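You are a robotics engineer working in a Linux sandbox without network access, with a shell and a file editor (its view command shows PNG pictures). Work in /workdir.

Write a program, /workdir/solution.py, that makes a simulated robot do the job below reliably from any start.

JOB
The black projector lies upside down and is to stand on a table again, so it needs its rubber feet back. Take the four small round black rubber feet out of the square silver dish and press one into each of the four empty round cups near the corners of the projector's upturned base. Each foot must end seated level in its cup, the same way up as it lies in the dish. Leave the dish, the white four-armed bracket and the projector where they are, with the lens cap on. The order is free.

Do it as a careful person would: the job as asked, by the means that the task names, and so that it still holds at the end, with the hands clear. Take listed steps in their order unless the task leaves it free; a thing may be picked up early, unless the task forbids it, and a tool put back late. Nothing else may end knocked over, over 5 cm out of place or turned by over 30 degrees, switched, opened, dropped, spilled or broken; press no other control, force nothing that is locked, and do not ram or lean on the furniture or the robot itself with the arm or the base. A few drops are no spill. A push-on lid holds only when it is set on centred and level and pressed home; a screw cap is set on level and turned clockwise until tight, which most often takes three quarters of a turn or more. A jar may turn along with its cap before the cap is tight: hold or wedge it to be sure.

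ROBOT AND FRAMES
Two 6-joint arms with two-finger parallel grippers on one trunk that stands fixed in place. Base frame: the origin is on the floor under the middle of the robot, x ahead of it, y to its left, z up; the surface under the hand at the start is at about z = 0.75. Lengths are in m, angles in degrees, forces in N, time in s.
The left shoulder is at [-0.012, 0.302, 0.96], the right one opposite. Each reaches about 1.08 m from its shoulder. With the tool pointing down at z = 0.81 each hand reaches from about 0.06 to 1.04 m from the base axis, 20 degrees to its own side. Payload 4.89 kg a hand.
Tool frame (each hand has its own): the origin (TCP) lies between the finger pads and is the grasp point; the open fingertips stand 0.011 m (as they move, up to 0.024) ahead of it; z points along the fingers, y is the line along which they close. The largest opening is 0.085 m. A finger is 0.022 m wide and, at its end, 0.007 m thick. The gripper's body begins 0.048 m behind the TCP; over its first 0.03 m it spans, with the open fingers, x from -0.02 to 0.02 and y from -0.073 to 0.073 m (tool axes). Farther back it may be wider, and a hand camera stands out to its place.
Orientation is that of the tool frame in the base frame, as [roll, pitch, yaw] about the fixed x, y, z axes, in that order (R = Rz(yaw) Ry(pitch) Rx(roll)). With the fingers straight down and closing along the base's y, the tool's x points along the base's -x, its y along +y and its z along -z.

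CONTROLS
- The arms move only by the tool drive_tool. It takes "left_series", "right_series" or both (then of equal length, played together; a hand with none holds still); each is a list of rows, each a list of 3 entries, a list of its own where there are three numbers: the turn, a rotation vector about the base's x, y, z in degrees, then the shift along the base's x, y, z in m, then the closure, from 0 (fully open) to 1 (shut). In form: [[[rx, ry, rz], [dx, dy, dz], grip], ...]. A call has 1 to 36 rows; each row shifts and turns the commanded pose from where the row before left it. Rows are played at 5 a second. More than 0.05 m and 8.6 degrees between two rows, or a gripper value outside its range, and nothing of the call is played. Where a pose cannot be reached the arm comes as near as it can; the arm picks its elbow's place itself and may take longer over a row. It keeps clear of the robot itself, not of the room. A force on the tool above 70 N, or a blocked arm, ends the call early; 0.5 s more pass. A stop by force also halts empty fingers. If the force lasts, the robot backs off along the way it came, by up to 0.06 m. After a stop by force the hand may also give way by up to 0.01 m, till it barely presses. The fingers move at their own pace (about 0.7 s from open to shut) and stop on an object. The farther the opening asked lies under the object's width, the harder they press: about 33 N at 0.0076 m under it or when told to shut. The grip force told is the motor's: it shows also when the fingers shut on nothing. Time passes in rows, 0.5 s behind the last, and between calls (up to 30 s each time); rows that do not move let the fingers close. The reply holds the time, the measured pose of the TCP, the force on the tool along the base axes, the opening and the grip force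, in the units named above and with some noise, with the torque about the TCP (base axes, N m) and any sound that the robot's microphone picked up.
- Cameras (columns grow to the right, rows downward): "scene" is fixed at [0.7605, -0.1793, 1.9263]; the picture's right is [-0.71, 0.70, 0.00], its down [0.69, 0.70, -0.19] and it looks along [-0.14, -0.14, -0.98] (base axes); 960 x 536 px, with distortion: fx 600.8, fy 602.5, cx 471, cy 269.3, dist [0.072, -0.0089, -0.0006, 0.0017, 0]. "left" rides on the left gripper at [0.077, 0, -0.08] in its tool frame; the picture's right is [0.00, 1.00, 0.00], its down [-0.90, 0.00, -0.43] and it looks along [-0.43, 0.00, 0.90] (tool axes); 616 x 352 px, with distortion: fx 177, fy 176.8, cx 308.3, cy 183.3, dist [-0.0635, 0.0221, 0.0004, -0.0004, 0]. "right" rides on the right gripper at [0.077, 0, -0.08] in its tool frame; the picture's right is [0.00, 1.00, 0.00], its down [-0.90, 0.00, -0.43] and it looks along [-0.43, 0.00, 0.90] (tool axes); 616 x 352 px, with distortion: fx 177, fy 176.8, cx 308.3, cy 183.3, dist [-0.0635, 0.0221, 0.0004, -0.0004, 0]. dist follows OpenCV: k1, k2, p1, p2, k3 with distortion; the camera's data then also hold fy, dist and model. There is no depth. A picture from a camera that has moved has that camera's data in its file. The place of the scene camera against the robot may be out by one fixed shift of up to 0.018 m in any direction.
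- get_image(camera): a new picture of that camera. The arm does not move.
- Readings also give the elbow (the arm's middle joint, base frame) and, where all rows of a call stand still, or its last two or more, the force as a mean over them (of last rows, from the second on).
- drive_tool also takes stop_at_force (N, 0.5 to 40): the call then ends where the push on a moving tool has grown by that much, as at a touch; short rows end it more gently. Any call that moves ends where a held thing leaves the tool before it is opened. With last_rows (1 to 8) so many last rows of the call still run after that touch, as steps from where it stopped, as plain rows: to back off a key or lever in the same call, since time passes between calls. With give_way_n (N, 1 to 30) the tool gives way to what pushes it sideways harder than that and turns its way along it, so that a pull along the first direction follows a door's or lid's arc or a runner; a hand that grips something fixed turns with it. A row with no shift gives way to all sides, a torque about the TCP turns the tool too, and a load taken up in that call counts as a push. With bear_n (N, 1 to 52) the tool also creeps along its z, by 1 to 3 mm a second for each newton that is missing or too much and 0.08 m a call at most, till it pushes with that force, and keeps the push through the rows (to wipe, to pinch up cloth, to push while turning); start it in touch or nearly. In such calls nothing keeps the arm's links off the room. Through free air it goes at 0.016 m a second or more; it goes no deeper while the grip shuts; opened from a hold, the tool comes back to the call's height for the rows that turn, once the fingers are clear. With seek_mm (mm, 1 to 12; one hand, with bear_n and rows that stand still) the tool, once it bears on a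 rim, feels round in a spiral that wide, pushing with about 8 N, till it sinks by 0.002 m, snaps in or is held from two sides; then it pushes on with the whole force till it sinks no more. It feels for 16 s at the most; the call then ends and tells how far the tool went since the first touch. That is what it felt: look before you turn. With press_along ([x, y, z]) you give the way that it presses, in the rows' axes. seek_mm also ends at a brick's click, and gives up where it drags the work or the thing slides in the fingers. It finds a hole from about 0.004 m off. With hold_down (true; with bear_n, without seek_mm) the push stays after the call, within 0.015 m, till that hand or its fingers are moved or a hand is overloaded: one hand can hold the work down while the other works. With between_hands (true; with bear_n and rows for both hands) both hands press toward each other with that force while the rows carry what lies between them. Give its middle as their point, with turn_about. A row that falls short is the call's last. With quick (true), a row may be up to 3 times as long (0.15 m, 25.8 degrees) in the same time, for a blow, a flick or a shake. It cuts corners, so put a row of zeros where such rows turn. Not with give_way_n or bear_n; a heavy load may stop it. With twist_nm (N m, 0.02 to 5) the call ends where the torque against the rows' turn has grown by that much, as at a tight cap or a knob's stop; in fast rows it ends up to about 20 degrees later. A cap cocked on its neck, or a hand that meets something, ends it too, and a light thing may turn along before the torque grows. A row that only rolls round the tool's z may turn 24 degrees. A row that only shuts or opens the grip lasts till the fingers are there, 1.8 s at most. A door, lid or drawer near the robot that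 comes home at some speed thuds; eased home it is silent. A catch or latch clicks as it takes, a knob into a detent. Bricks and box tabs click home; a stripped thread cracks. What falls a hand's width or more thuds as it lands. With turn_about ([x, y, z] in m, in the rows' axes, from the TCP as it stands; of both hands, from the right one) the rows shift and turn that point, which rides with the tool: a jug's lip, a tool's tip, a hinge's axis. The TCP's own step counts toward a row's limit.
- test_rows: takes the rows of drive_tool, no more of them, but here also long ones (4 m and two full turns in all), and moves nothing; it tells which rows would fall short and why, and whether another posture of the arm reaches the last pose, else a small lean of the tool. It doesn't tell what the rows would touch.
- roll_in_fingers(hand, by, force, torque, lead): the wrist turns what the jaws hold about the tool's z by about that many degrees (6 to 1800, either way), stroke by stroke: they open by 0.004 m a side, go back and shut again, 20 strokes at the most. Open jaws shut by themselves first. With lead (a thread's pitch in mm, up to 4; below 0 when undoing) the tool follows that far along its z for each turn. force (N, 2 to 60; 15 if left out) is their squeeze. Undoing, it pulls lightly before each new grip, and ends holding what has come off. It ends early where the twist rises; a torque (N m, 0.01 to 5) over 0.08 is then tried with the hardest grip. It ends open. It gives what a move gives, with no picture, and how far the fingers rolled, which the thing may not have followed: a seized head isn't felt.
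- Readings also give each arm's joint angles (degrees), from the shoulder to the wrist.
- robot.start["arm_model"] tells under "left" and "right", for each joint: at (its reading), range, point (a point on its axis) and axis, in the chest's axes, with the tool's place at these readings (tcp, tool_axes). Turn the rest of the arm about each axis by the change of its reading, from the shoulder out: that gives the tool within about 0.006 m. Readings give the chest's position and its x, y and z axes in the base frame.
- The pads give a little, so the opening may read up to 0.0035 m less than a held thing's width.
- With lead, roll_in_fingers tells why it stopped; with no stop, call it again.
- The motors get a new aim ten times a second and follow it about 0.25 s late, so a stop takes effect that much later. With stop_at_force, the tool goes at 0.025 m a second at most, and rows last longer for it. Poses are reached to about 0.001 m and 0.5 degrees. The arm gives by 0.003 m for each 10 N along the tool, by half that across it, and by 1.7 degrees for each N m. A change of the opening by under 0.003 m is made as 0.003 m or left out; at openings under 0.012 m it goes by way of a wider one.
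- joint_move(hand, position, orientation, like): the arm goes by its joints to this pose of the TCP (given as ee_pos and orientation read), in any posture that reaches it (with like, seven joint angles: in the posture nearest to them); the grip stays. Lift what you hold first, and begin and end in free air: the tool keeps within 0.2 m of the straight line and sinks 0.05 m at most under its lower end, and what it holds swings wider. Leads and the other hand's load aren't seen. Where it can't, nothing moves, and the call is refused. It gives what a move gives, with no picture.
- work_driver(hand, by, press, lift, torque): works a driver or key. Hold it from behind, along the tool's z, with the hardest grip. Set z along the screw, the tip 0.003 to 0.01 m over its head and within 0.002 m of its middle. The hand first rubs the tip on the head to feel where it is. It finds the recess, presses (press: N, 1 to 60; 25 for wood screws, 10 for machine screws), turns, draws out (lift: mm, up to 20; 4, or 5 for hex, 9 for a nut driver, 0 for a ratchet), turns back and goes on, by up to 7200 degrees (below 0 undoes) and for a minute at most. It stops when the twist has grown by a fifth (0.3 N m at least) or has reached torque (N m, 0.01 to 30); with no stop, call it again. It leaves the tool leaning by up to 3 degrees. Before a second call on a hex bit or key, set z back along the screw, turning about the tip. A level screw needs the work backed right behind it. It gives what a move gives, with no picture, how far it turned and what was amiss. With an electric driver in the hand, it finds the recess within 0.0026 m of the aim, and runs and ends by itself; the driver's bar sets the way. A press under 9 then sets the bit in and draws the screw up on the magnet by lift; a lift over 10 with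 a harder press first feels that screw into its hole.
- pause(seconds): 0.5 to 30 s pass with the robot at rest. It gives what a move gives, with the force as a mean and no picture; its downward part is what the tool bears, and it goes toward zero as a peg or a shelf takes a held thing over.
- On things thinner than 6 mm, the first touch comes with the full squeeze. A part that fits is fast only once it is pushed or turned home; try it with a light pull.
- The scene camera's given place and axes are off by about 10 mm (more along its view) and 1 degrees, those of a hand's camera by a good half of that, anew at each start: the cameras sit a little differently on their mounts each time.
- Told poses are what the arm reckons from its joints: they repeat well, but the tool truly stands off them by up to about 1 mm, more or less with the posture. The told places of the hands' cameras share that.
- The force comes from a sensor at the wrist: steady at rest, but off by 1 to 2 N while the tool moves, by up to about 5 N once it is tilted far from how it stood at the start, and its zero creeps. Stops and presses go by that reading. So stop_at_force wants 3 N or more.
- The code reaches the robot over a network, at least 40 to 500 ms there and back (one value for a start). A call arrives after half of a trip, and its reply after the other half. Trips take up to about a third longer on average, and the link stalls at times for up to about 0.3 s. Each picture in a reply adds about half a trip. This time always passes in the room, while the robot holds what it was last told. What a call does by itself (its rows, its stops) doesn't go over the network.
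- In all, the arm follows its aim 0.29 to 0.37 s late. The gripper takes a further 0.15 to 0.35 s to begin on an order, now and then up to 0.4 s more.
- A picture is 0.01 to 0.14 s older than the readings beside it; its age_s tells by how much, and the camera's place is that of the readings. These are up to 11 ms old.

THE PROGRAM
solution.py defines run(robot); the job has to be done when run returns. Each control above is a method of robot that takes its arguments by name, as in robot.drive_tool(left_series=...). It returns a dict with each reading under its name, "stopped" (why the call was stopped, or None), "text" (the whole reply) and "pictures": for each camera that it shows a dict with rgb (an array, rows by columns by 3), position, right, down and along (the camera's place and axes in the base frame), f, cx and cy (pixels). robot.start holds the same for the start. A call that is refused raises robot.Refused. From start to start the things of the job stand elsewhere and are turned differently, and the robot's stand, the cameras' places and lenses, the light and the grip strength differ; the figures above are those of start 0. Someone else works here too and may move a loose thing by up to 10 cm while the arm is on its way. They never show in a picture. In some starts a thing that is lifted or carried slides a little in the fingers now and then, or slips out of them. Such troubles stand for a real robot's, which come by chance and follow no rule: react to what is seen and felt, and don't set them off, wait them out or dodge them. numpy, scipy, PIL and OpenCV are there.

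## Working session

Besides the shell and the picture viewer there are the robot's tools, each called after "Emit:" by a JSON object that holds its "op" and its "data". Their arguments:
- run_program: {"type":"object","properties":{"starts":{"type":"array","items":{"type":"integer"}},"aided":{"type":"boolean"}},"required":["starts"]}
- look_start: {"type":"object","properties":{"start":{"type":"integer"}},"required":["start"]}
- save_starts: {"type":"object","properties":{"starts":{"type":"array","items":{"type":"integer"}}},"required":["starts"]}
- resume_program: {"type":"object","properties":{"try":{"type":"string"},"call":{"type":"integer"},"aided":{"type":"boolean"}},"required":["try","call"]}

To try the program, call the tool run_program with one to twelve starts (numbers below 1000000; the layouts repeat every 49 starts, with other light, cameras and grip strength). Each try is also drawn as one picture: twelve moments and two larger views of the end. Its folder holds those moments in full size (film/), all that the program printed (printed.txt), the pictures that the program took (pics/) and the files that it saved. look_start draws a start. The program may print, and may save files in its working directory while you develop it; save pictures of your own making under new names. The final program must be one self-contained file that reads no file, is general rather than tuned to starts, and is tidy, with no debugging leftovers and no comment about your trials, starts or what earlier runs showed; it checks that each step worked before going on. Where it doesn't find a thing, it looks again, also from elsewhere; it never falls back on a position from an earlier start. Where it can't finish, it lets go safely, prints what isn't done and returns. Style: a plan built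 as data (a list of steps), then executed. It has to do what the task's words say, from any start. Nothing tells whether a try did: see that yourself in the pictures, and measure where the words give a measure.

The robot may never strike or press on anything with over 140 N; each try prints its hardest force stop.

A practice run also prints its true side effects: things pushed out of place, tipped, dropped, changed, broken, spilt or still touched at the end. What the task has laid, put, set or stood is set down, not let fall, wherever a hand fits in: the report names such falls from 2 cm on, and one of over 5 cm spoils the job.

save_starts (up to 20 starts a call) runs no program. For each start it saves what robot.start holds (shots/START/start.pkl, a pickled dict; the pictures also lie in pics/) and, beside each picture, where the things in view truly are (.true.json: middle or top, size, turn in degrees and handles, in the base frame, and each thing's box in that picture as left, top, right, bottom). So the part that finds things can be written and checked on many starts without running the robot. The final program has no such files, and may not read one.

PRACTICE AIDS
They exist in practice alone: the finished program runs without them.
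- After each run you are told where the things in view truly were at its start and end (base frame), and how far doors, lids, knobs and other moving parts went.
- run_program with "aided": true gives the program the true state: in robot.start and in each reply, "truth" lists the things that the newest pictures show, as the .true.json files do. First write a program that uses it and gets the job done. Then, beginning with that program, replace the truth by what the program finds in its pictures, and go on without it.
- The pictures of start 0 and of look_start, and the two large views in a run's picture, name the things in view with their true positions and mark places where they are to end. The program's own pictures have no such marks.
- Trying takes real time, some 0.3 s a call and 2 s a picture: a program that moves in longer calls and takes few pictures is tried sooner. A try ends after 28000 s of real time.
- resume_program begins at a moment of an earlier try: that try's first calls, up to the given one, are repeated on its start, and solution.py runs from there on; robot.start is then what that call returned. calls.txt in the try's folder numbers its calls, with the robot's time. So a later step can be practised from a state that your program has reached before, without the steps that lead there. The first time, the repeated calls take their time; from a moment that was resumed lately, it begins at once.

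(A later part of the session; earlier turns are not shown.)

```bash
cd /workdir; cat dev/p1_see.py
```

```text
"""Puts the four rubber feet from the silver dish into the cups of the upturned projector.

A foot is pinched with the lower corners of the fingertips while the tool leans, so that the hand
camera looks straight down on it and the far cups are within reach. Lengths are in m, angles in degrees.
"""
import collections
import itertools

import cv2
import numpy as np
from scipy.linalg import null_space
from scipy.ndimage import gaussian_filter1d
from scipy.optimize import least_squares
from scipy.spatial.transform import Rotation

UP = np.array([0.0, 0.0, 1.0])

# Heights in the base frame.
TABLE = 0.75
DISH_FLOOR = 0.7538
DISH_RIM = 0.762
HOUSING = 0.847
BASE = 0.8586
CUP_FLOOR = 0.865
CUP_RIM = 0.868
PROJECTOR_TOP = 0.87

# Sizes of the things.
FOOT_RADIUS = 0.005
FOOT_HEIGHT = 0.005
BRASS_RADIUS = 0.00345
CUP_RADIUS = 0.0062
DISH_HALF = 0.045
DISH_WALL = (0.034, 0.043)  # where it begins and ends to rise, from the middle

# The projector's base in its own axes: the cups, and the white stickers with their areas.
CUPS = {"lens side rear": (0.1145, 0.096), "lens side front": (0.1145, -0.0628),
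        "vent side rear": (-0.1145, 0.096), "vent side front": (-0.1145, -0.0628)}
STICKERS = np.array([[0.002, 0.0521], [0.0039, 0.0851], [0.0908, 0.1035], [-0.0084, -0.0709]])
STICKER_AREAS = np.array([5.6e-4, 1.3e-4, 1.3e-4, 2.4e-4])
# Its parts as rectangles: middle and half sizes.
PROJECTOR_BOXES = (((0.0, 0.0), (0.152, 0.139)), ((0.082, -0.11), (0.046, 0.053)))
FLAT_BASE = ((0.0, 0.017), (0.124, 0.092))
LENS_HUMP = ((0.082, -0.1), (0.024, 0.047))
TILT_FOOT = (0.016, -0.096)
BUMPS = (*CUPS.values(), TILT_FOOT)
ROUND_STICKERS = STICKERS[1:3]
# Heights at which the outline of a foot on the projector may be: on the housing, on the base and on a cup.
LOOSE_HEIGHTS = np.arange(0.846, 0.875, 0.002)
# The ways a foot's axis may point: it lies flat or stands on its edge.
LIES = np.array([UP] + [[np.cos(turn), np.sin(turn), 0.0] for turn in np.radians(range(0, 180, 15))])

# Colour weights under which the inside of a disc is higher than what is round it.
DARK = (-1 / 3, -1 / 3, -1 / 3)
BRASS = (0.8, 0.6, -0.4)


class Trouble(Exception):
    """A step did not work."""


def about_z(angle):
    return Rotation.from_euler("z", angle, degrees=True).as_matrix()


def at_height(point, z):
    return np.array([point[0], point[1], z])


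def apart(a, b):
    return float(np.hypot(a[0] - b[0], a[1] - b[1]))


def outside(local, box):
    """How far points lie outside a rectangle."""
    return np.linalg.norm(np.maximum(np.abs(np.subtract(local, box[0])) - box[1], 0), axis=-1)


def beside_projector(local):
    return np.min([outside(local, box) for box in PROJECTOR_BOXES], 0)


class Place:
    """Where a thing lies on the table and how it is turned."""

    def __init__(self, xy, yaw):
        self.xy, self.yaw = np.array(xy[:2], float), float(yaw)
        self.axes = about_z(yaw)[:2, :2]

    def point(self, local, z):
        return at_height(self.xy + self.axes @ local, z)

    def local(self, points):
        return (np.asarray(points)[..., :2] - self.xy) @ self.axes


# ---------------------------------------------------------------- seeing

class View:
    """A picture with its camera. A hand camera has a mount, which corrects its place and axes."""

    def __init__(self, picture, mount=None):
        self.picture, self.on_hand = picture, mount is not None
        self.rgb = picture["rgb"].astype(np.float32)
        self.mounted(mount if self.on_hand else np.zeros(6))

    def mounted(self, mount):
        axes = np.column_stack([self.picture[key] for key in ("right", "down", "along")])
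        self.position = np.array(self.picture["position"]) + axes @ mount[:3]
        self.axes = axes @ Rotation.from_rotvec(mount[3:]).as_matrix()
        return self

    def project(self, points):
        camera = self.picture
        seen = (np.asarray(points, float) - self.position) @ self.axes
        x, y = np.moveaxis(seen[..., :2] / np.maximum(seen[..., 2:], 1e-3), -1, 0)
        k1, k2, p1, p2, k3 = camera["dist"]
        r2 = np.minimum(x * x + y * y, 5.0)
        gain = 1 + r2 * (k1 + r2 * (k2 + r2 * k3))
        column = camera["f"] * (x * gain + 2 * p1 * x * y + p2 * (r2 + 2 * x * x)) + camera["cx"]
        row = camera["fy"] * (y * gain + p1 * (r2 + 2 * y * y) + 2 * p2 * x * y) + camera["cy"]
        return np.stack([column, row], -1)

    def shows(self, points):
        """Which points are within the picture and not behind the hand."""
        pixels = self.project(points)
        x, y = np.moveaxis((pixels - [self.picture["cx"], self.picture["cy"]]) / self.picture["f"], -1, 0)
        behind_hand = self.on_hand & (y > 0.07 + 0.65 * np.maximum(np.abs(x) - 0.2, 0))
        return np.all((pixels > 0) & (pixels < self.rgb.shape[1::-1]), -1) & ~behind_hand

    def sample(self, points):
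        pixels = self.project(points).astype(np.float32)
        return cv2.remap(self.rgb, pixels[..., 0], pixels[..., 1], cv2.INTER_CUBIC)

    def brightness(self, centre):
        """Of the middle of a foot."""
        spots = centre + np.array(list(itertools.product((-0.0015, 0, 0.0015), (-0.0015, 0, 0.0015), [0])))
        return float(np.median(self.sample([spots]).mean(2)))

    def from_above(self, centre, half, cell):
        """A map of the level plane through centre: the points of its cells and their colours."""
        steps = np.arange(-round(half / cell), round(half / cell) + 1) * cell
        points = np.stack(np.meshgrid(steps, steps, [0.0], indexing="ij"), -1)[:, :, 0] + centre
        return points, self.sample(points)


def lightness(colours):
    return np.log(np.clip(colours, 0, 255) + 20)


def disc(diameter):
    size = int(diameter) // 2 * 2 + 1
    return cv2.getStructuringElement(cv2.MORPH_ELLIPSE, (size, size))


def peaks(values, reach, least):
    """Where a map is at its highest within reach, and over a least value."""
    return (values == cv2.dilate(values, disc(2 * reach))) & (values > least)


def fit_circle(view, centre, radius, weights, span=0.002, fixed=False):
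    """Fits the edge of a level disc. Gives its centre, its radius and the share of edge found."""
    angles = np.radians(np.arange(0, 360, 7.5))
    rays = np.column_stack([np.cos(angles), np.sin(angles), 0 * angles])
    model = np.column_stack([rays[:, :2], np.ones(len(rays))])
    each, prior = np.arange(len(rays)), 30.0 if fixed else 0.01
    centre, size = np.array(centre, float), radius
    for reach in (span, span, 0.0012, 0.0012):
        along = size + np.arange(-reach, reach + 1e-9, 1e-4)
        profiles = view.sample(centre + rays[:, None] * along[:, None]) @ np.float32(weights)
        fall = -gaussian_filter1d(profiles, 3, axis=1, order=1, mode="nearest")
        peak = np.argmax(fall[:, 1:-1], 1) + 1
        before, top, after = (fall[each, peak + k] for k in (-1, 0, 1))
        between = 0.5 * (before - after) / np.minimum(before - 2 * top + after, -1e-9)
        edge = along[peak] + 1e-4 * np.clip(between, -1, 1)
        weight = strength = np.clip(top / max(np.percentile(top, 60), 1e-6), 0, 1) ** 2
        for _ in range(8):
            fit = np.linalg.solve(model.T @ (model * weight[:, None]) + np.diag([1e-6, 1e-6, prior]),
                                  model.T @ (weight * edge) + [0, 0, prior * radius])
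            miss = edge - model @ fit
            weight = strength / (1 + (miss / 0.0003) ** 2)
        centre[:2] += fit[:2]
        size = fit[2]
    return centre, size, np.mean((np.abs(miss) < 0.0004) & (strength > 0.15))


def white_spots(view, centre, half, cell):
    """Middles and areas of the white spots on dark ground at the height of the projector's base."""
    points, colours = view.from_above(at_height(centre, BASE), half, cell)
    white = cv2.GaussianBlur(np.clip(colours, 0, 255).min(2), (0, 0), 0.001 / cell)
    ground = cv2.morphologyEx(white, cv2.MORPH_OPEN, np.ones((int(0.026 / cell) | 1,) * 2, np.uint8))
    rise = white - ground
    mask = (rise > 35) & (white > 1.5 * ground) & (rise > 0.5 * cv2.dilate(rise, disc(0.02 / cell)))
    mask = cv2.morphologyEx(mask.astype(np.uint8), cv2.MORPH_OPEN, disc(0.004 / cell))
    _, _, stats, middles = cv2.connectedComponentsWithStats(mask, connectivity=4)
    areas = stats[1:, cv2.CC_STAT_AREA] * cell ** 2
    spots = points[0, 0] + np.column_stack([middles[1:, ::-1] * cell, 0 * areas])
    keep = (areas > 0.5 * STICKER_AREAS.min()) & (areas < 2 * STICKER_AREAS.max()) & view.shows(spots)
    return spots[keep, :2], areas[keep]


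def fit_place(local, seen):
    a, b = local - local.mean(0), seen - seen.mean(0)
    yaw = np.degrees(np.arctan2(np.sum(a[:, 0] * b[:, 1] - a[:, 1] * b[:, 0]), np.sum(a * b)))
    return Place(seen.mean(0) - about_z(yaw)[:2, :2] @ local.mean(0), yaw)


def looks_like_base(view, place, stickers):
    """Whether the stickers have plain dark ground round them, and none that should show is missing."""
    ground = np.array([place.point(local, BASE) for local in itertools.product(
        (-0.1, -0.08, -0.06, -0.04, 0.04, 0.06, 0.08, 0.1), (-0.035, -0.01, 0.015, 0.04, 0.07))])
    ground = ground[view.shows(ground)]
    if len(ground) < 20:
        return False
    dark, light = (view.sample([points]).max(2) for points in (ground, [place.point(p, BASE) for p in STICKERS]))
    shown = view.shows([place.point(p, BASE) for p in STICKERS])
    return np.percentile(dark, 80) < 0.7 * np.median(light[0, stickers]) and light[0, shown].min() > 1.2 * np.median(dark)


def see_projector(view, centre, half):
    """The projector's place from at least three of its stickers, or None."""
    spots, areas = white_spots(view, centre, half + 0.14, 0.001 if half < 0.2 else 0.0015)
    alike = np.abs(np.log(areas / STICKER_AREAS[:, None])) < 0.65
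    best, best_score = None, 0.0
    for i, j in itertools.combinations(range(len(STICKERS)), 2):
        length = apart(STICKERS[i], STICKERS[j])
        for a, b in itertools.product(np.flatnonzero(alike[i]), np.flatnonzero(alike[j])):
            if abs(apart(spots[a], spots[b]) - length) > 0.003 + 0.08 * length:
                continue
            place = fit_place(STICKERS[[i, j]], spots[[a, b]])
            gaps = np.linalg.norm(place.local(spots) - STICKERS[:, None], axis=2) + ~alike
            found = gaps.min(1) < 0.009
            if found.sum() < 3:
                continue
            seen = spots[gaps.argmin(1)[found]]
            place = fit_place(STICKERS[found], seen)
            miss = np.linalg.norm(place.local(seen) - STICKERS[found], axis=1).max()
            score = found.sum() - miss / 0.01
            if miss < 0.002 * found.sum() and score > best_score and looks_like_base(view, place, found):
                best, best_score = place, score
    return best


def see_dish(view, centre, half, cell=0.002):
    """The place of the bright square that is most like the dish, or None."""
    points, colours = view.from_above(at_height(centre, DISH_FLOOR + 0.003), half + 0.07, cell)
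    white = lightness(colours).min(2)
    white = cv2.morphologyEx(white, cv2.MORPH_CLOSE, disc(0.016 / cell))
    steps = np.arange(-round(0.08 / cell), round(0.08 / cell) + 1) * cell
    offsets = np.stack(np.meshgrid(steps, steps, indexing="ij"), -1)
    within = np.abs(points - points.mean((0, 1))).max(2) <= half
    best, best_score = None, 0.28
    for yaw in range(0, 90, 6):
        inner, outer = [], []
        for turn in (0, 90, 180, 270):
            x, y = np.moveaxis(Place((0, 0), yaw + turn).local(offsets), -1, 0)
            for means, patch in ((inner, (np.minimum(x, y) > 0.018) & (np.maximum(x, y) < 0.042)),
                                 (outer, (np.abs(x - 0.053) < 0.006) & (np.abs(y) < 0.04))):
                means.append(cv2.filter2D(white, -1, np.float32(patch / patch.sum())))
        score = (np.min(inner, 0) + np.mean(inner, 0) - np.max(outer, 0) - np.mean(outer, 0)) / 2
        peak = np.unravel_index(np.argmax(np.where(within, score, -np.inf)), score.shape)
        if score[peak] > best_score:
            best, best_score = Place(points[peak], yaw), float(score[peak])
    dbg('  dish score', round(best_score, 2), tdish(best))  #dbg
    return best


def see_feet(view, dish):
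    """Centres of the feet that lie dark side up in the dish."""
    cell = 0.0005
    points, colours = view.from_above(dish.point((0, 0), DISH_FLOOR + FOOT_HEIGHT / 2), 0.075, cell)
    light = lightness(colours.mean(2))
    depth = cv2.GaussianBlur(cv2.morphologyEx(light, cv2.MORPH_BLACKHAT, disc(0.016 / cell)), (0, 0), 0.002 / cell)
    feet = []
    for guess in points[peaks(depth, 0.0045 / cell, 0.3) & (np.abs(dish.local(points)).max(2) < DISH_HALF + 0.003)]:
        centre, radius, share = fit_circle(view, guess, FOOT_RADIUS, DARK)
        if share > 0.7 and abs(radius / FOOT_RADIUS - 1) < 0.22 and all(apart(centre, f) > 0.007 for f in feet):
            feet.append(centre)
    return feet


def roundness(view, centre, half, cell):
    """For each point of a level plane, how well a foot's outline fits round it, be it light or dark."""
    points, colours = view.from_above(centre, half + 0.008, cell)
    light = cv2.GaussianBlur(lightness(colours), (0, 0), 0.0005 / cell)
    along, across = np.gradient(light, cell / 0.001, axis=(0, 1))
    steep = (along ** 2 + across ** 2).mean(2)
    way = ((along + 1j * across) ** 2).mean(2) / (steep + 0.015 ** 2)
    steps = np.arange(-round(0.0075 / cell), round(0.0075 / cell) + 1) * cell
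    offsets = steps[:, None] + 1j * steps
    ring, inner = (np.exp(-0.5 * ((np.abs(offsets) - radius) / 0.0006) ** 2) for radius in (FOOT_RADIUS, 0.002))
    ring, inner = ring / ring.sum(), inner / inner.sum()
    rays = ring * np.exp(2j * np.angle(offsets))
    fit = cv2.filter2D(way.real, -1, rays.real) + cv2.filter2D(way.imag, -1, rays.imag)
    plain = cv2.filter2D(steep, -1, inner) < cv2.filter2D(steep, -1, ring)
    rim = round(0.008 / cell)
    return points[rim:-rim, rim:-rim], (fit * plain * view.shows(points))[rim:-rim, rim:-rim]


def see_feet_on_projector(views, centre, half, projector, cell=0.0005):
    """Discs of a foot's size on which two views agree, in the form that fit_foot gives."""
    for z in LOOSE_HEIGHTS if beside_projector(projector.local(centre)) < 1.5 * half else ():
        (points, first), (_, second) = (roundness(view, at_height(centre, z), half, cell) for view in views)
        local = projector.local(points)
        to_lookalike = np.min([np.linalg.norm(local - spot, axis=-1) for spot in (*BUMPS, *ROUND_STICKERS)], 0)
        score = (first + second + np.minimum(first, second)) / 3
        score *= (beside_projector(local) < 0.005) & (outside(local, PROJECTOR_BOXES[1]) > 0) & (to_lookalike > 0.006)
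        best = peaks(score, 0.004 / cell, 0.35)
        yield from ((value, point - 0.001 * UP, None) for value, point in zip(score[best], points[best]))


def silhouette(view, floor, axis):
    """The near face and the side of a foot that rests on a point, as they show in a millimetre map of the ground."""
    centre = floor + (FOOT_HEIGHT / 2 if axis[2] else FOOT_RADIUS) * UP
    axis = axis if axis @ (view.position - centre) > 0 else -axis
    turns = np.radians(range(0, 360, 15))
    rim = FOOT_RADIUS * np.column_stack([np.cos(turns), np.sin(turns)]) @ null_space([axis]).T
    rays = centre + np.vstack([rim + axis * FOOT_HEIGHT / 2, rim - axis * FOOT_HEIGHT / 2]) - view.position
    outline = (view.position - floor + rays * (floor[2] - view.position[2]) / rays[:, 2:])[:, 1::-1]
    face, whole = (cv2.fillConvexPoly(np.zeros((165, 165)), cv2.convexHull(np.int32(corners / 0.0002 + 82.5)), 1)
                   for corners in (outline[:len(rim)], outline))
    return [cv2.GaussianBlur(part, (0, 0), 4)[2::5, 2::5] for part in (face, whole - face)]


def ground_map(view, floor, half, relief):
    """A millimetre map of level ground: its points, its tints (which shadows change little), and where it shows."""
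    points, colours = view.from_above(floor, half, 0.001)
    rays = (view.position - points) / (view.position - points)[..., 2:]
    ground = view.shows(points) & (relief(points) == floor[2])
    for up in (0.005, 0.01, 0.05, 0.09):
        ground &= relief(points + rays * up) < floor[2] + up + 0.001
    light = lightness(colours.astype(float))
    return points, light - 0.7 * light.mean(2, keepdims=True), ground.astype(float)


def fit_foot(views, floor, relief):
    """The foot that best explains the tints near a point of plain ground.

    Gives its score, its centre, and the axis that it has if it stands on its edge.
    """
    scores = []
    for view in views:
        points, tints, ground = ground_map(view, floor, 0.022, relief)
        patches = np.lib.stride_tricks.sliding_window_view(np.dstack([tints, ground]), (33, 33), (0, 1))
        for axis in LIES if ground[16:-16, 16:-16].mean() > 0.5 else ():
            face, side = silhouette(view, floor, axis)
            window = cv2.dilate(face + side, disc(7)) > 0.5
            seen, shown = np.split(patches[..., window], [3], axis=2)
            model = np.array([face[window], side[window]])
            seen, model = ((values - (values * shown).sum(-1, keepdims=True) / (shown.sum(-1, keepdims=True) + 1e-6))
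                           * shown for values in (seen, model))
            overlap = model @ seen.swapaxes(2, 3)
            explained = overlap * np.linalg.solve(model @ model.swapaxes(2, 3) + 0.1 * np.eye(2), overlap)
            scores.append(explained.sum((2, 3)) / (np.square(seen).sum((2, 3)) + 0.002 * window.sum())
                          * np.minimum(1, shown.mean((2, 3)) / 0.8) ** 2)
    if not scores:
        return 0.0, floor, None
    score = np.reshape(scores, (-1, len(LIES), 13, 13)).mean(0)
    _, row, column = np.unravel_index(score.argmax(), score.shape)
    return score.max(), points[16 + row, 16 + column] + FOOT_HEIGHT / 2 * UP, LIES[1 + score[1:].max((1, 2)).argmax()]


def see_fallen_feet(views, centre, half, relief):
    """Feet that lie any way up on the table or in the dish, as fit_foot gives them."""
    for z, view in itertools.product((TABLE, DISH_FLOOR), views):
        points, tints, ground = ground_map(view, at_height(centre, z), half + 0.008, relief)
        spot, round_it = (cv2.GaussianBlur(tints * ground[..., None], (0, 0), blur)
                          / (cv2.GaussianBlur(ground, (0, 0), blur)[..., None] + 1e-6) for blur in (2.5, 8))
        mark = np.linalg.norm(spot - round_it, axis=2) * cv2.erode(ground, disc(4))
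        best = peaks(mark, 8, 0.03)
        for point in points[best][np.argsort(-mark[best])][:5]:
            yield fit_foot(views, point, relief)


def see_changes(before, after, centre, half, cell=0.0015):
    """Middles of the small spots of a level plane that differ between two views, the strongest first."""
    (points, old), (_, new) = (view.from_above(centre, half, cell) for view in (before, after))
    old, new = (cv2.GaussianBlur(lightness(colours), (0, 0), 0.002 / cell) for colours in (old, new))
    change = np.maximum(new - cv2.dilate(old, disc(3)), cv2.erode(old, disc(3)) - new).mean(2)
    change = cv2.morphologyEx(np.maximum(change, 0), cv2.MORPH_TOPHAT, disc(0.02 / cell))
    best = peaks(change, 0.015 / cell, 0.12)
    return points[best][np.argsort(-change[best])]
```

```bash
cd /workdir; cat dev/p2_arm.py
```

```text
# ---------------------------------------------------------------- moving

CORNER = np.array([-0.011, 0.0, 0.0239])  # the fingertips' lower edge, in the tool frame
LEAN = 40.0
CLEAR_HEIGHT = 0.895
OPEN, AJAR, PINCH, SHUT = 0.78, 0.82, 0.93, 1.0
TOUCH_FORCE = 3.5

# Balls that cover the hand and its camera: x, y, z in the tool frame, and radius.
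HAND = np.array([[0, side * y, z, radius] for side in (-1, 1) for y, z, radius in (
    (0.010, 0.012, 0.014), (0.02, -0.01, 0.016), (0.04, -0.025, 0.02), (0.053, -0.055, 0.022), (0.05, -0.075, 0.024))]
    + [[0, 0, z, 0.045] for z in (-0.09, -0.14, -0.19)] + [[0.077, 0, -0.09, 0.035], [0.045, 0, -0.12, 0.03]])
# The ends and the backs of the open fingers, in the tool frame from their lower edge.
FINGERS = np.array([[max(along, 0), side * y, min(along, 0)] for along in np.arange(-0.028, 0.022, 0.004)
                    for side in (-1, 1) for y in (0.006, 0.011, 0.016)])


def attitude(heading, tilt):
    """Tool axes for fingers that point down and, by tilt, toward heading; the camera is on top."""
    ahead, tilt = about_z(heading)[:, 0], np.radians(tilt)
    z = np.sin(tilt) * ahead - np.cos(tilt) * UP
    x = np.cos(tilt) * ahead + np.sin(tilt) * UP
    return np.column_stack([x, np.cross(z, x), z])


class Arm:
    """One arm. Its pose is the place of the fingertips' lower edge, a heading and a tilt.

    Swing is the heading counted from the line out of the arm's base, toward the robot's middle.
    """

    def __init__(self, robot, side):
        self.robot, self.side = robot, side
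        self.sign = 1 if side == "right" else -1
        self.base = np.add(robot.start["chest position"], robot.start["arm_model"][side]["point"][0])
        self.reply, self.grip, self.parked = robot.start, OPEN, False
        self.load = None  # where a held foot is: ahead, aside and above the fingertips' edge
        self.way_back = None  # the pose from which a failed move began
        self.mount, self.calibrated = np.zeros(6), False
        self.pale = 255.0  # brighter than this, a foot shows its white side
        self.take_measured_pose()

    @property
    def pose(self):
        return self.point, self.heading, self.tilt

    def reading(self, name):
        return np.array(self.reply[f"{self.side}_{name}"])

    def measured_axes(self):
        return Rotation.from_euler("xyz", self.reading("orientation"), degrees=True).as_matrix()

    def measured(self):
        return self.reading("ee_pos") + self.measured_axes() @ CORNER

    def take_measured_pose(self):
        self.point, self.axes = self.measured(), self.measured_axes()
        self.heading = np.degrees(np.arctan2(self.axes[1, 1], self.axes[0, 1])) + 90
        self.tilt = np.degrees(np.arctan2(self.axes[:, 2] @ about_z(self.heading)[:, 0], -self.axes[2, 2]))

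    def bearing(self, point):
        return np.degrees(np.arctan2(point[1] - self.base[1], point[0] - self.base[0]))

    def heading_at(self, point, swing):
        return self.bearing(point) + self.sign * swing

    def swing_at(self, point, heading):
        return (self.sign * (heading - self.bearing(point)) + 30) % 360 - 30

    def posture(self, point, heading, tilt):
        """Elbow, wrist and roll angles at a pose, and the centres of the three wrist joints."""
        axes = attitude(heading, tilt)
        along = axes[:, 2]
        outer = point - axes @ CORNER - 0.242 * along - self.base
        turn = np.arctan2(outer[1], outer[0]) - self.sign * np.arcsin(min(1, 0.134 / np.hypot(*outer[:2])))
        across = np.array([-np.sin(turn), np.cos(turn), 0.0])
        link = np.cross(along, across)
        link /= np.linalg.norm(link)
        middle = outer - 0.1 * link
        inner = middle - self.sign * 0.134 * across
        elbow = np.arccos(np.clip((inner @ inner - 0.425 ** 2 - 0.392 ** 2) / (2 * 0.425 * 0.392), -1, 1))
        wrist = np.arccos(self.sign * along @ across)
        roll = self.sign * np.arctan2(np.cross(-link, axes[:, 0]) @ along, -link @ axes[:, 0])
        return np.degrees([elbow, wrist, roll]), self.base + np.array([outer, middle, inner])

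    def strain(self, point, heading, tilt):
        """Near 0 for an easy pose, over 1 for one at the end of the arm's reach or with its wrist on the table."""
        (elbow, wrist, roll), joints = self.posture(point, heading, tilt)
        return max(((90 - elbow) / 75) ** 3, ((elbow - 90) / 62) ** 3, ((wrist - 90) / 70) ** 4,
                   2.0 * (not -150 < roll < 171 or joints[:, 2].min() < TABLE + 0.08))

    def clearance(self, point, heading, tilt, projector):
        """How far the hand and the wrist stay from the projector."""
        axes = attitude(heading, tilt)
        centres = np.vstack([point + (HAND[:, :3] - CORNER) @ axes.T, self.posture(point, heading, tilt)[1]])
        radii = np.append(HAND[:, 3], [0.06] * 3)
        beside = beside_projector(projector.local(centres))
        return float(np.min(np.hypot(beside, np.maximum(centres[:, 2] - PROJECTOR_TOP, 0)) - radii))

    def path(self, start, end, pace):
        """The poses between two poses. The hand rights itself midway where leaning would overstretch the arm."""
        points, _, tilts = zip(start, end)
        swings = [self.swing_at(point, heading) for point, heading, _ in (start, end)]
        turn = abs(swings[1] - swings[0]) + abs(self.bearing(points[1]) - self.bearing(points[0]))
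        paths = []
        for righting in (0.0, 0.5, 1.0) if turn > 25 else (0.0,):
            lean = abs(tilts[1] - tilts[0]) + 4 * righting * max(tilts)
            count = int(np.ceil(max(1, np.linalg.norm(points[1] - points[0]) / pace - 1e-6,
                                    np.hypot(turn, lean) / min(6.0, 200 * pace))))
            poses = []
            for part in np.arange(1, count + 1) / count:
                point, swing, tilt = (first + part * (last - first) for first, last in (points, swings, tilts))
                poses.append((point, self.heading_at(point, swing), tilt * (1 - righting * min(1, 4 * part, 4 - 4 * part))))
            paths.append(poses)
        return min(paths, key=lambda poses: max(0.9, *(self.strain(*pose) for pose in poses)))

    def move(self, point=None, heading=None, tilt=None, grip=None, **options):
        """Goes straight to a pose. What is left out stays as it is."""
        self.grip = self.grip if grip is None else grip
        if self.grip < PINCH:
            self.load = None
        return self.follow([[old if new is None else new for old, new in zip(self.pose, (point, heading, tilt))]], **options)

    def follow(self, stops, pace=0.04, rest=1, feel=False, yields=False):
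        """Goes through poses without a halt. With feel it stops at a touch and tells whether there was one."""
        start, poses = self.point, []
        self.way_back, self.parked = self.pose, False
        for first, last in zip([self.pose, *stops], stops):
            poses += self.path(first, last, pace)
        poses += poses[-1:] * rest
        for first in range(0, len(poses), 36):
            rows = []
            for there, self.heading, self.tilt in poses[first:first + 36]:
                axes = attitude(self.heading, self.tilt)
                rows.append([Rotation.from_matrix(axes @ self.axes.T).as_rotvec(degrees=True).round(6).tolist(),
                             (there - self.point - (axes - self.axes) @ CORNER).round(8).tolist(), self.grip])
                self.point, self.axes = there, axes
            if self.play(rows, feel, yields):
                way = (self.point - start) / np.linalg.norm(self.point - start)
                self.point = start + way * ((self.measured() - start) @ way)
                break
        else:
            feel = False
        self.way_back = None
        return feel

    def play(self, rows, feel, yields):
        """Plays rows and checks that they went well. Tells whether they ended at a touch."""
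        try:
            self.reply = self.robot.drive_tool(**{f"{self.side}_series": rows},
                                               **({"stop_at_force": TOUCH_FORCE} if feel else {}))
            fault = self.reply["stopped"]
        except self.robot.Refused as refusal:
            fault = str(refusal)
        if self.load is not None and not self.holds_foot():
            self.load, self.way_back, fault = None, None, "the foot slipped out of the fingers"
        elif feel and fault and "asked" in fault:
            return True
        elif not (fault or yields) and np.linalg.norm(self.measured() - self.point) > 0.008:
            fault = "it fell short of its aim"
        if fault:
            dbg('STOP', self.reply['stopped'], mm(self.measured() - self.point), self.reading('width'))  #dbg
            self.take_measured_pose()
            raise Trouble(f"{self.side} arm: {fault}")
        return False

    def shift(self, ahead=0.0, aside=0.0, up=0.0, **options):
        return self.move(self.point + about_z(self.heading) @ [ahead, aside, up], **options)

    def rise(self, height=CLEAR_HEIGHT, rest=0, **options):
        if self.point[2] < height - 0.001:
            self.move(at_height(self.point, height), rest=rest, **options)

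    def travel(self, point, heading, tilt):
        """Goes to a pose by way of a height that clears everything on the table."""
        self.rise()
        if point[2] < CLEAR_HEIGHT:
            self.move(at_height(point, CLEAR_HEIGHT), heading, tilt, rest=0)
        self.move(point, heading, tilt)

    def settle(self, goal, within=0.0004):
        """Comes down on a point again and again until the hand really stands there."""
        aim = np.array(goal, float)
        for gain in (1.0, 0.6, 0.6, 0.6, 0.6, 0.6):
            self.move(aim + 0.003 * UP, rest=0)
            self.move(aim)
            miss = goal - self.measured()
            if np.abs(miss).max() < within:
                return
            aim = aim + gain * miss
        dbg('  unsettled', mm(miss))  #dbg

    def touch(self, depth):
        """Feels its way down. Gives the point of the touch."""
        if not self.shift(up=-depth, pace=0.001, rest=0, feel=True):
            raise Trouble("nothing was under the fingers")
        return self.measured()

    def bear_down(self, force):
        """From a touch, pushes straight down with a force and comes up again."""
        top, idle = self.point, self.reading("ft_force")[2] - TOUCH_FORCE / 2
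        felt = 0.0
        while felt < force - 3 and top[2] - self.point[2] < 0.04:
            self.shift(up=-np.clip((force - felt) / 2800, 0.0015, 0.01), pace=0.003, rest=2, yields=True)
            felt = self.reading("ft_force")[2] - idle
        dbg('  pressed', round(felt, 1), self.reading('ft_force'))  #dbg
        self.move(top + 0.004 * UP, pace=0.01)

    def look(self):
        return View(self.robot.get_image(camera=self.side)["pictures"][self.side], self.mount)

    def holds_foot(self):
        return 0.0075 < self.reading("width") < 0.012

    def park(self):
        if not self.parked:
            rest = np.array([0.42, -0.6 * self.sign, 1.12])
            self.rise(1.0)
            self.move(rest, self.heading_at(rest, 150), 0.0)
            self.parked = True
```

```bash
cd /workdir; sed -n 1,345p dev/p3_job.py
```

```text
# ---------------------------------------------------------------- the job

LEANS = (LEAN, LEAN + 8)
STEEP_TILTS = (20.0, 5.0)
TURNING_TILTS = (69.0, -8.0)
CUP_SWINGS = (12, 20, 30, 45, 60, 80, 100, 120)
FOOT_SWINGS = CUP_SWINGS + (150, 180, 210, 240, 270, 300)
PRESS_FORCE = 45.0
CARRY_OVER_TABLE, CARRY_OVER_BASE = 0.768, 0.877
CARRY_PACE, CLIMB_PACE = 0.018, 0.035
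CLEARLY_SEEN, DOUBTFULLY_SEEN = 0.6, 0.42
TRIES = 10
# Views of the dish: turn, tilt, and the fingertips' place ahead, aside and above its middle.
CALIBRATION_VIEWS = ((0, 40, (-0.07, 0, 0.08)), (0, 40, (-0.06, 0, 0.025)), (0, 40, (-0.09, 0.03, 0.03)),
                     (30, 40, (-0.055, -0.03, 0.025)), (30, 15, (-0.045, 0, 0.025)),
                     (70, 15, (-0.045, 0, 0.03)), (0, 15, (-0.045, 0, 0.025)))
CUP_VIEWS = ((-0.027, -0.01, 0.012), (-0.03, 0.015, 0.012), (-0.045, 0, 0.012))
FOOT_VIEW = (-0.025, 0, 0.014)
DISH_VIEWS = ((-0.07, 0, 0.035), (-0.06, 0.05, 0.035), (-0.06, -0.05, 0.035))

# Flat spots of the base beside a cup, counted inward from it.
LEDGES = ((0.012, 0.032), (0.012, 0.058), (0.04, 0.04))
# Where to feel for the mouth of a cup: ahead and aside of where it was seen, in mm.
PROBES = ((0, 0), (-1.2, 0), (1.2, 0), (-0.6, 1), (0.6, -1), (-0.6, -1), (0.6, 1),
          (-2.4, 0), (2.4, 0), (-1.8, 1), (1.8, -1), (-1.8, -1), (1.8, 1), (0, 2), (0, -2))

# A cup as measured: its centre, the hand's heading and tilt there, a felt spot of the base beside it,
# and whether it was seen to be empty.
Target = collections.namedtuple("Target", "centre heading tilt ledge empty")
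# A loose foot: how clearly it was seen, its centre, its axis should it stand on edge, and whether its top is dark.
Foot = collections.namedtuple("Foot", "score centre axis upright")
Step = collections.namedtuple("Step", "action cup")


class Job:
    """What is known of the room, and the steps of the work."""

    def __init__(self, robot):
        self.robot = robot
        self.arms = [Arm(robot, "right"), Arm(robot, "left")]
        self.dish = self.projector = self.first_scene = self.target = None
        self.shares = {}
        self.mishaps = []  # where the fingers were when a step failed
        self.duds = []  # where a pinch found nothing, and its heading
        self.seated, self.vain_searches = set(), 0

    # Finding the dish and the projector

    def scene(self):
        for arm in self.arms:
            arm.park()
        return View(self.robot.get_image(camera="scene")["pictures"]["scene"])

    def look_over(self, xy, back, height):
        arm, middle = self.arm, at_height(xy, height)
        headings = [arm.heading_at(middle, swing) for swing in CUP_SWINGS]
        poses = [(middle - back * about_z(heading)[:, 0], heading, LEAN) for heading in headings]
        arm.travel(*min(poses, key=lambda pose: max(0.5, arm.strain(*pose))))
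        return arm.look()

    def guesses(self, see, known):
        """Rough places of a thing: where it was, then by the scene camera, then by hand from high up."""
        if known is not None:
            yield known
        for xy in (None, None, (0.6, -0.25), (0.6, 0.1), (0.85, -0.25), (0.8, 0.1)):
            if xy is None:
                place = see(self.scene(), (0.65, 0.0), 0.47)
            else:
                xy = (xy[0], self.arm.sign * xy[1])
                place = see(self.look_over(xy, 0.12, 1.05), xy, 0.25)
            if place is not None:
                yield place

    def find(self, name, see, known):
        for guess in self.guesses(see, known):
            for back, height in ((0.11, 0.94), (0.2, 1.04)):
                view = self.look_over(guess.xy, back, height)
                place = see(view, guess.xy, 0.16)
                if place is not None:
                    return place, view
        raise Trouble(f"the {name} is not in sight")

    def find_projector(self):
        self.projector, _ = self.find("projector", see_projector, self.projector)
        dbg('projector', tproj(self.projector))  #dbg

    def find_dish(self):
        self.dish, view = self.find("dish", see_dish, self.dish)
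        projector = see_projector(view, self.projector.xy, 0.16)
        dbg('dish', tdish(self.dish), tproj(projector))  #dbg
        if projector is not None and apart(projector.xy, self.projector.xy) > 0.025:
            known = self.projector
            self.find_projector()
            if apart(known.xy, self.projector.xy) > 0.008:
                raise Trouble("the projector has been moved")

    def relief(self, points):
        """The height of what stands at these points."""
        local, in_dish = self.projector.local(points), np.abs(self.dish.local(points)).max(-1)
        to_bump = np.min([np.linalg.norm(local - bump, axis=-1) for bump in BUMPS], 0)
        return np.select([(to_bump < 0.008) | (outside(local, LENS_HUMP) == 0), outside(local, FLAT_BASE) == 0,
                          beside_projector(local) == 0, in_dish < DISH_HALF + 0.002],
                         [PROJECTOR_TOP, BASE, HOUSING, np.interp(in_dish, DISH_WALL, (DISH_FLOOR, DISH_RIM))], TABLE)

    # Choosing arm and heading

    def ledges(self, cup):
        return [self.projector.point(CUPS[cup] - np.sign(CUPS[cup]) * inward, BASE) for inward in LEDGES]

    def way_to_cup(self, arm, cup):
        """Cost, heading and tilt of the easiest way for an arm to work at a cup."""
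        centre = self.projector.point(CUPS[cup], CUP_RIM)
        ways = []
        for swing, tilt in itertools.product(CUP_SWINGS, LEANS):
            heading = arm.heading_at(centre, swing)
            points = [centre + about_z(heading) @ offset for offset in ([0.004, 0, -0.03], [0.004, 0, 0.03], [-0.05, 0, 0.03])]
            strain = max(arm.strain(point, heading, tilt) for point in points + self.ledges(cup)[:1])
            ways.append((strain + swing / 600 + abs(tilt - LEAN) / 60, heading, tilt))
        return min(ways)

    def way_to_foot(self, arm, point, *tilts):
        """Cost and heading of the easiest way to work at a point of a surface, clear of what is round it."""
        ways = []
        for swing in FOOT_SWINGS:
            heading = arm.heading_at(point, swing)
            poses = [(point + about_z(heading) @ offset, heading, tilt)
                     for offset in ((0, 0, 0), FOOT_VIEW) for tilt in tilts]
            room = min(arm.clearance(*pose, self.projector) for pose in poses) if point[2] < HOUSING - 0.03 else 1.0
            fingers = point + FINGERS @ attitude(heading, tilts[0]).T
            snag = np.maximum(self.relief(fingers) - fingers[:, 2] - 0.001, 0)
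            failed = sum(apart(point, dud) < 0.006 and abs(heading - way) < 20 for dud, way in self.duds)
            strain = max(arm.strain(*pose) for pose in poses + [(at_height(point, CLEAR_HEIGHT), heading, LEAN)])
            ways.append((strain + abs(swing - 20) / 1000 + 0.4 * failed + max(0.0, 0.03 - room) / 0.025
                         + (snag.max() + 3 * snag.mean()) / 0.008, heading))
        return min(ways)

    def share_out(self):
        """Settles which arm does which of the open cups."""
        cups, costs = [cup for cup in CUPS if cup not in self.seated], {}
        for arm, cup in itertools.product(self.arms, cups):
            at_cup, _, tilt = self.way_to_cup(arm, cup)
            costs[arm, cup] = max(at_cup, self.way_to_foot(arm, self.dish.point((0, 0), DISH_FLOOR), tilt)[0])

        def total(choice):
            each = [costs[pair] for pair in zip(choice, cups)]
            return sum(cost + 10 * (cost > 1.1) for cost in each) + sum(
                0.4 if not arm.calibrated else 0.0 for arm in set(choice))
        self.shares = dict(zip(cups, min(itertools.product(self.arms, repeat=len(cups)), key=total)))
        dbg('share', *['%s %.2f cup %d/%d;' % (a.side[0], costs[a, c], a.swing_at(self.projector.point(CUPS[c], 0), self.way_to_cup(a, c)[1]) + .5, self.way_to_cup(a, c)[2]) for c, a in self.shares.items()])  #dbg

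    def use(self, arm):
        for other in self.arms:
            if other is not arm:
                other.park()
        self.arm = arm

    def is_near_and_clear(self, point, heading, tilt):
        """Whether the hand can go straight to a pose, without a wide swing and clear of dish and projector."""
        arm = self.arm
        return abs(arm.swing_at(point, heading) - arm.swing_at(arm.point, arm.heading)) < 100 and all(
            pose[0][2] > DISH_RIM + 0.003 and arm.clearance(*pose, self.projector) > 0.01 and arm.strain(*pose) < 1.2
            for pose in arm.path(arm.pose, (point, heading, tilt), 0.015))

    def approach(self, *pose):
        (self.arm.move if self.is_near_and_clear(*pose) else self.arm.travel)(*pose)

    def look_from_near(self, spot, heading, tilt, offset):
        point = spot + about_z(heading) @ offset
        while point[2] < CLEAR_HEIGHT and self.arm.clearance(point, heading, tilt, self.projector) < 0.012:
            point[2] += 0.01
        self.approach(point, heading, tilt)
        return self.arm.look()

    def calibrate(self, arm):
        """Finds how a hand camera really sits, from views of the feet in the dish."""
        self.use(arm)
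        self.find_projector()
        self.find_dish()
        middle = self.dish.point((0, 0), DISH_FLOOR)
        sightings, feet, mount = [], None, np.zeros(6)
        swing = arm.swing_at(middle, self.way_to_foot(arm, middle, LEAN)[1])

        def misses(unknown):
            spots = unknown[6:].reshape(-1, 3)
            return np.concatenate([v.mounted(unknown[:6]).project(spots[k]) - pixel for v, k, pixel in sightings] + [
                unknown[:3] * 30, unknown[3:6] * 15, (spots[:, 2] - DISH_FLOOR - FOOT_HEIGHT / 2) * 150])
        for turn, tilt, offset in CALIBRATION_VIEWS:
            heading = arm.heading_at(middle, swing + (turn if swing < 200 else -turn))
            view = self.look_from_near(middle, heading, tilt, offset).mounted(mount)
            dish = see_dish(view, self.dish.xy, 0.04)
            seen = [] if dish is None else see_feet(view, dish)
            dbg('  cal', len(seen), round(arm.point[2], 3))  #dbg
            if not seen:
                continue
            if feet is None:
                feet = np.array(seen)
            shifts = [s - f for s in seen for f in feet if apart(s, f) < 0.016]
            for centre in seen:
                gaps = np.linalg.norm(feet + (np.median(shifts, 0) if shifts else 0) - centre, axis=1)
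                if gaps.min() < 0.005:
                    sightings.append((view, gaps.argmin(), view.project(centre)))
            fit = least_squares(misses, np.append(mount, feet), x_scale=0.001, loss="soft_l1", f_scale=0.4)
            mount, feet = fit.x[:6], fit.x[6:].reshape(-1, 3)
        if len({id(view) for view, _, _ in sightings}) < 5:
            raise Trouble("too few views of the feet to check the camera")
        dbg('calibrated', arm.side, len(sightings), round(fit.fun[:2 * len(sightings)].std(), 2), mm(mount[:3]), np.degrees(mount[3:]).round(2), [tfoot(f) for f in feet])  #dbg
        if fit.fun[:2 * len(sightings)].std() > 0.5:
            raise Trouble("the views of the feet disagree")
        rubber = np.median([view.mounted(mount).brightness(feet[k]) for view, k, _ in sightings])
        arm.mount, arm.pale, arm.calibrated = mount, np.sqrt(235 * rubber), True

    # Finding feet

    def foot_in_dish(self, tilt):
        """The centre of the handiest foot that lies dark side up in the dish, or None."""
        arm = self.arm
        middle = self.dish.point((0, 0), DISH_FLOOR)
        heading = self.way_to_foot(arm, middle, tilt)[1]
        for offset in DISH_VIEWS:
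            view = self.look_from_near(middle, heading, tilt, offset)
            dish = see_dish(view, self.dish.xy, 0.04)
            if dish is None:
                self.dish = None
                raise Trouble("the dish is not where it was")
            self.dish = dish
            feet = [foot for foot in see_feet(view, dish) if view.brightness(foot) < arm.pale]
            if feet:
                foot = min(feet, key=lambda f: self.way_to_foot(arm, at_height(f, DISH_FLOOR), tilt)[0]
                           + 20 * min(apart(f, dish.xy), 0.02))
                spot = at_height(foot, DISH_FLOOR)
                view = self.look_from_near(spot, self.way_to_foot(arm, spot, tilt)[1], tilt, FOOT_VIEW)
                foot, radius, share = fit_circle(view, foot, FOOT_RADIUS, DARK, span=0.003)
                dbg('foot', len(feet), tfoot(foot), mm(radius), round(share, 2))  #dbg
                if share > 0.8 and abs(radius / FOOT_RADIUS - 1) < 0.15:
                    return foot
        return None

    def inspect(self, xy, half):
        """Looks at a spot from two sides. Gives the loose feet within half of it, the clearest first."""
        arm = self.arm
        spot = at_height(xy, min(BASE, self.relief(np.array(xy))))
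        heading = self.way_to_foot(arm, spot + 0.03 * UP, LEAN)[1]
        offsets = [(-0.03 - half, aside, 0.03) for aside in (-0.025, 0.025)]
        stands = [spot + about_z(heading) @ offset for offset in offsets]
        if max(arm.strain(at_height(stand, z), heading, LEAN) for stand in stands for z in (stand[2], CLEAR_HEIGHT)) > 1.1:
            return []
        views = [self.look_from_near(spot, heading, LEAN, offset) for offset in offsets]
        found = [*see_feet_on_projector(views, spot, half, self.projector), *see_fallen_feet(views, spot, half, self.relief)]
        feet = []
        for score, centre, axis in sorted(found, key=lambda foot: -foot[0]):
            is_new = all(apart(centre, other.centre) > 0.008 for other in feet)
            if is_new and score > DOUBTFULLY_SEEN and sum(apart(centre, dud) < 0.004 for dud, _ in self.duds) < 3:
                top = centre + (0.001 if axis is None else FOOT_HEIGHT / 2) * UP
                feet.append(Foot(score, centre, axis, max(view.brightness(top) for view in views) < arm.pale))
        dbg('  inspect', spot, half, [(round(f.score, 2), f.upright, tfoot(f.centre)) for f in feet[:3]])  #dbg
        return feet

    def is_free_ground(self, spot):
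        """Whether a spot is on the projector or by the lane between it and the dish, where nothing else stands."""
        lane = np.linspace(self.dish.xy, self.projector.xy, 20)
        lane = lane[beside_projector(self.projector.local(lane)) > 0]
        return beside_projector(self.projector.local(spot)) < 0.005 or min(apart(spot, point) for point in lane) < 0.14

    def changed_spots(self):
        """Where the scene camera now shows something small that was not there at first."""
        view = self.scene()
        seen = see_projector(view, (0.65, 0.0), 0.47)
        offset = np.append(self.projector.xy - (self.projector if seen is None else seen).xy, 0)
        spots = []
        for point in see_changes(self.first_scene, view, at_height((0.75, 0), TABLE + FOOT_HEIGHT), 0.6):
            higher = point + (view.position - point) * (BASE - TABLE) / (view.position[2] - point[2]) + offset
            spot = higher if beside_projector(self.projector.local(higher)) < 0.003 else point + offset
            if (spot[0] > self.dish.xy[0] - 0.08 and apart(spot, self.dish.xy) > 0.06
                    and all(apart(self.projector.local(spot), cup) > 0.01 for cup in CUPS.values())):
                spots.append(spot)
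        return [spot for spot in spots if self.is_free_ground(spot)][:5]

    def leads(self):
        """Spots to search for a stray foot, and how far round each: the likeliest first."""
        for index, point in reversed(list(enumerate(self.mishaps))):
            if all(apart(point, later) > 0.025 for later in self.mishaps[index + 1:]):
                yield point, 0.06
        yield self.dish.xy, 0.06
        for point in self.changed_spots():
            yield point, 0.03
        for local in itertools.product((-0.1, 0.0, 0.1), (-0.07, 0.06)):
            yield self.projector.point(local, BASE), 0.07
        grid = [self.dish.xy + step for step in itertools.product(np.arange(0, 0.35, 0.1), np.arange(-0.3, 0.35, 0.1))]
        for point in sorted(grid, key=lambda point: apart(point, self.projector.xy)):
            if self.relief(point) == TABLE:
                yield point, 0.06

    def search(self):
        """Finds a foot that has strayed. A doubtful find counts only when there is no clear one anywhere."""
        examined, feet = [], []
        for spot, half in self.leads() if self.vain_searches < 2 else ():
            for candidate in self.inspect(spot, half)[:2] if self.is_free_ground(spot) else ():
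                if all(apart(candidate.centre, other) > 0.005 for other in examined):
                    examined.append(candidate.centre)
                    feet += self.inspect(candidate.centre, 0.008)[:1]
                    if feet and feet[-1].score > CLEARLY_SEEN:
                        return feet[-1]
        if not feet:
            self.vain_searches += 1
            raise Trouble("no loose foot is in sight")
        return max(feet, key=lambda foot: foot.score)

    # Handling feet

    def pinch(self, foot, heading, tilt, floor=None):
        """Takes a foot low down by its sides. Unless told, it feels where the floor is."""
        arm, axes = self.arm, about_z(heading)
        aim = foot - axes[:, 0] * 0.002 * np.tan(np.radians(45 - tilt))
        self.duds.append((foot, heading))
        arm.move(grip=OPEN, rest=0)
        self.approach(aim + 0.014 * UP, heading, tilt)
        if floor is None:
            arm.move(aim + 0.005 * UP)
            floor = arm.touch(0.014)[2]
            if floor > foot[2] - 0.0003:
                raise Trouble("the fingers met something beside the foot")
        arm.settle(at_height(aim, floor + 0.0004))
        arm.move(grip=PINCH, rest=2)
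        dbg('grip floor', mm(floor - foot[2]), 'up', mm(arm.measured()[2] - floor), arm.reading('width'), arm.reading('gripper_force'))  #dbg
        if not arm.holds_foot():
            raise Trouble("the fingers missed the foot")
        self.duds.pop()
        arm.load = axes.T @ (foot - arm.measured())
        arm.rise(floor + 0.014, pace=0.007, rest=1)
        dbg('held', mm(arm.load), 'true', theld(arm, True))  #dbg

    def hazard(self, start, end):
        """How bad a stretch is for a foot that may fall: flat, open ground is best."""
        points = np.linspace(start, end, 40)
        by_wall = beside_projector(self.projector.local(points)) < 0.03
        by_edge = points[:, 0] < self.dish.xy[0] - 0.025
        return apart(start, end) * np.mean(np.where(self.relief(points) == BASE, 0.15, 0.2 + by_wall + by_edge))

    def low_stretch(self, start, toward, swing):
        """How far the hand can go from start toward a point at the height of start."""
        arm, reached = self.arm, start
        for point in np.linspace(start, at_height(toward, start[2]), 40):
```

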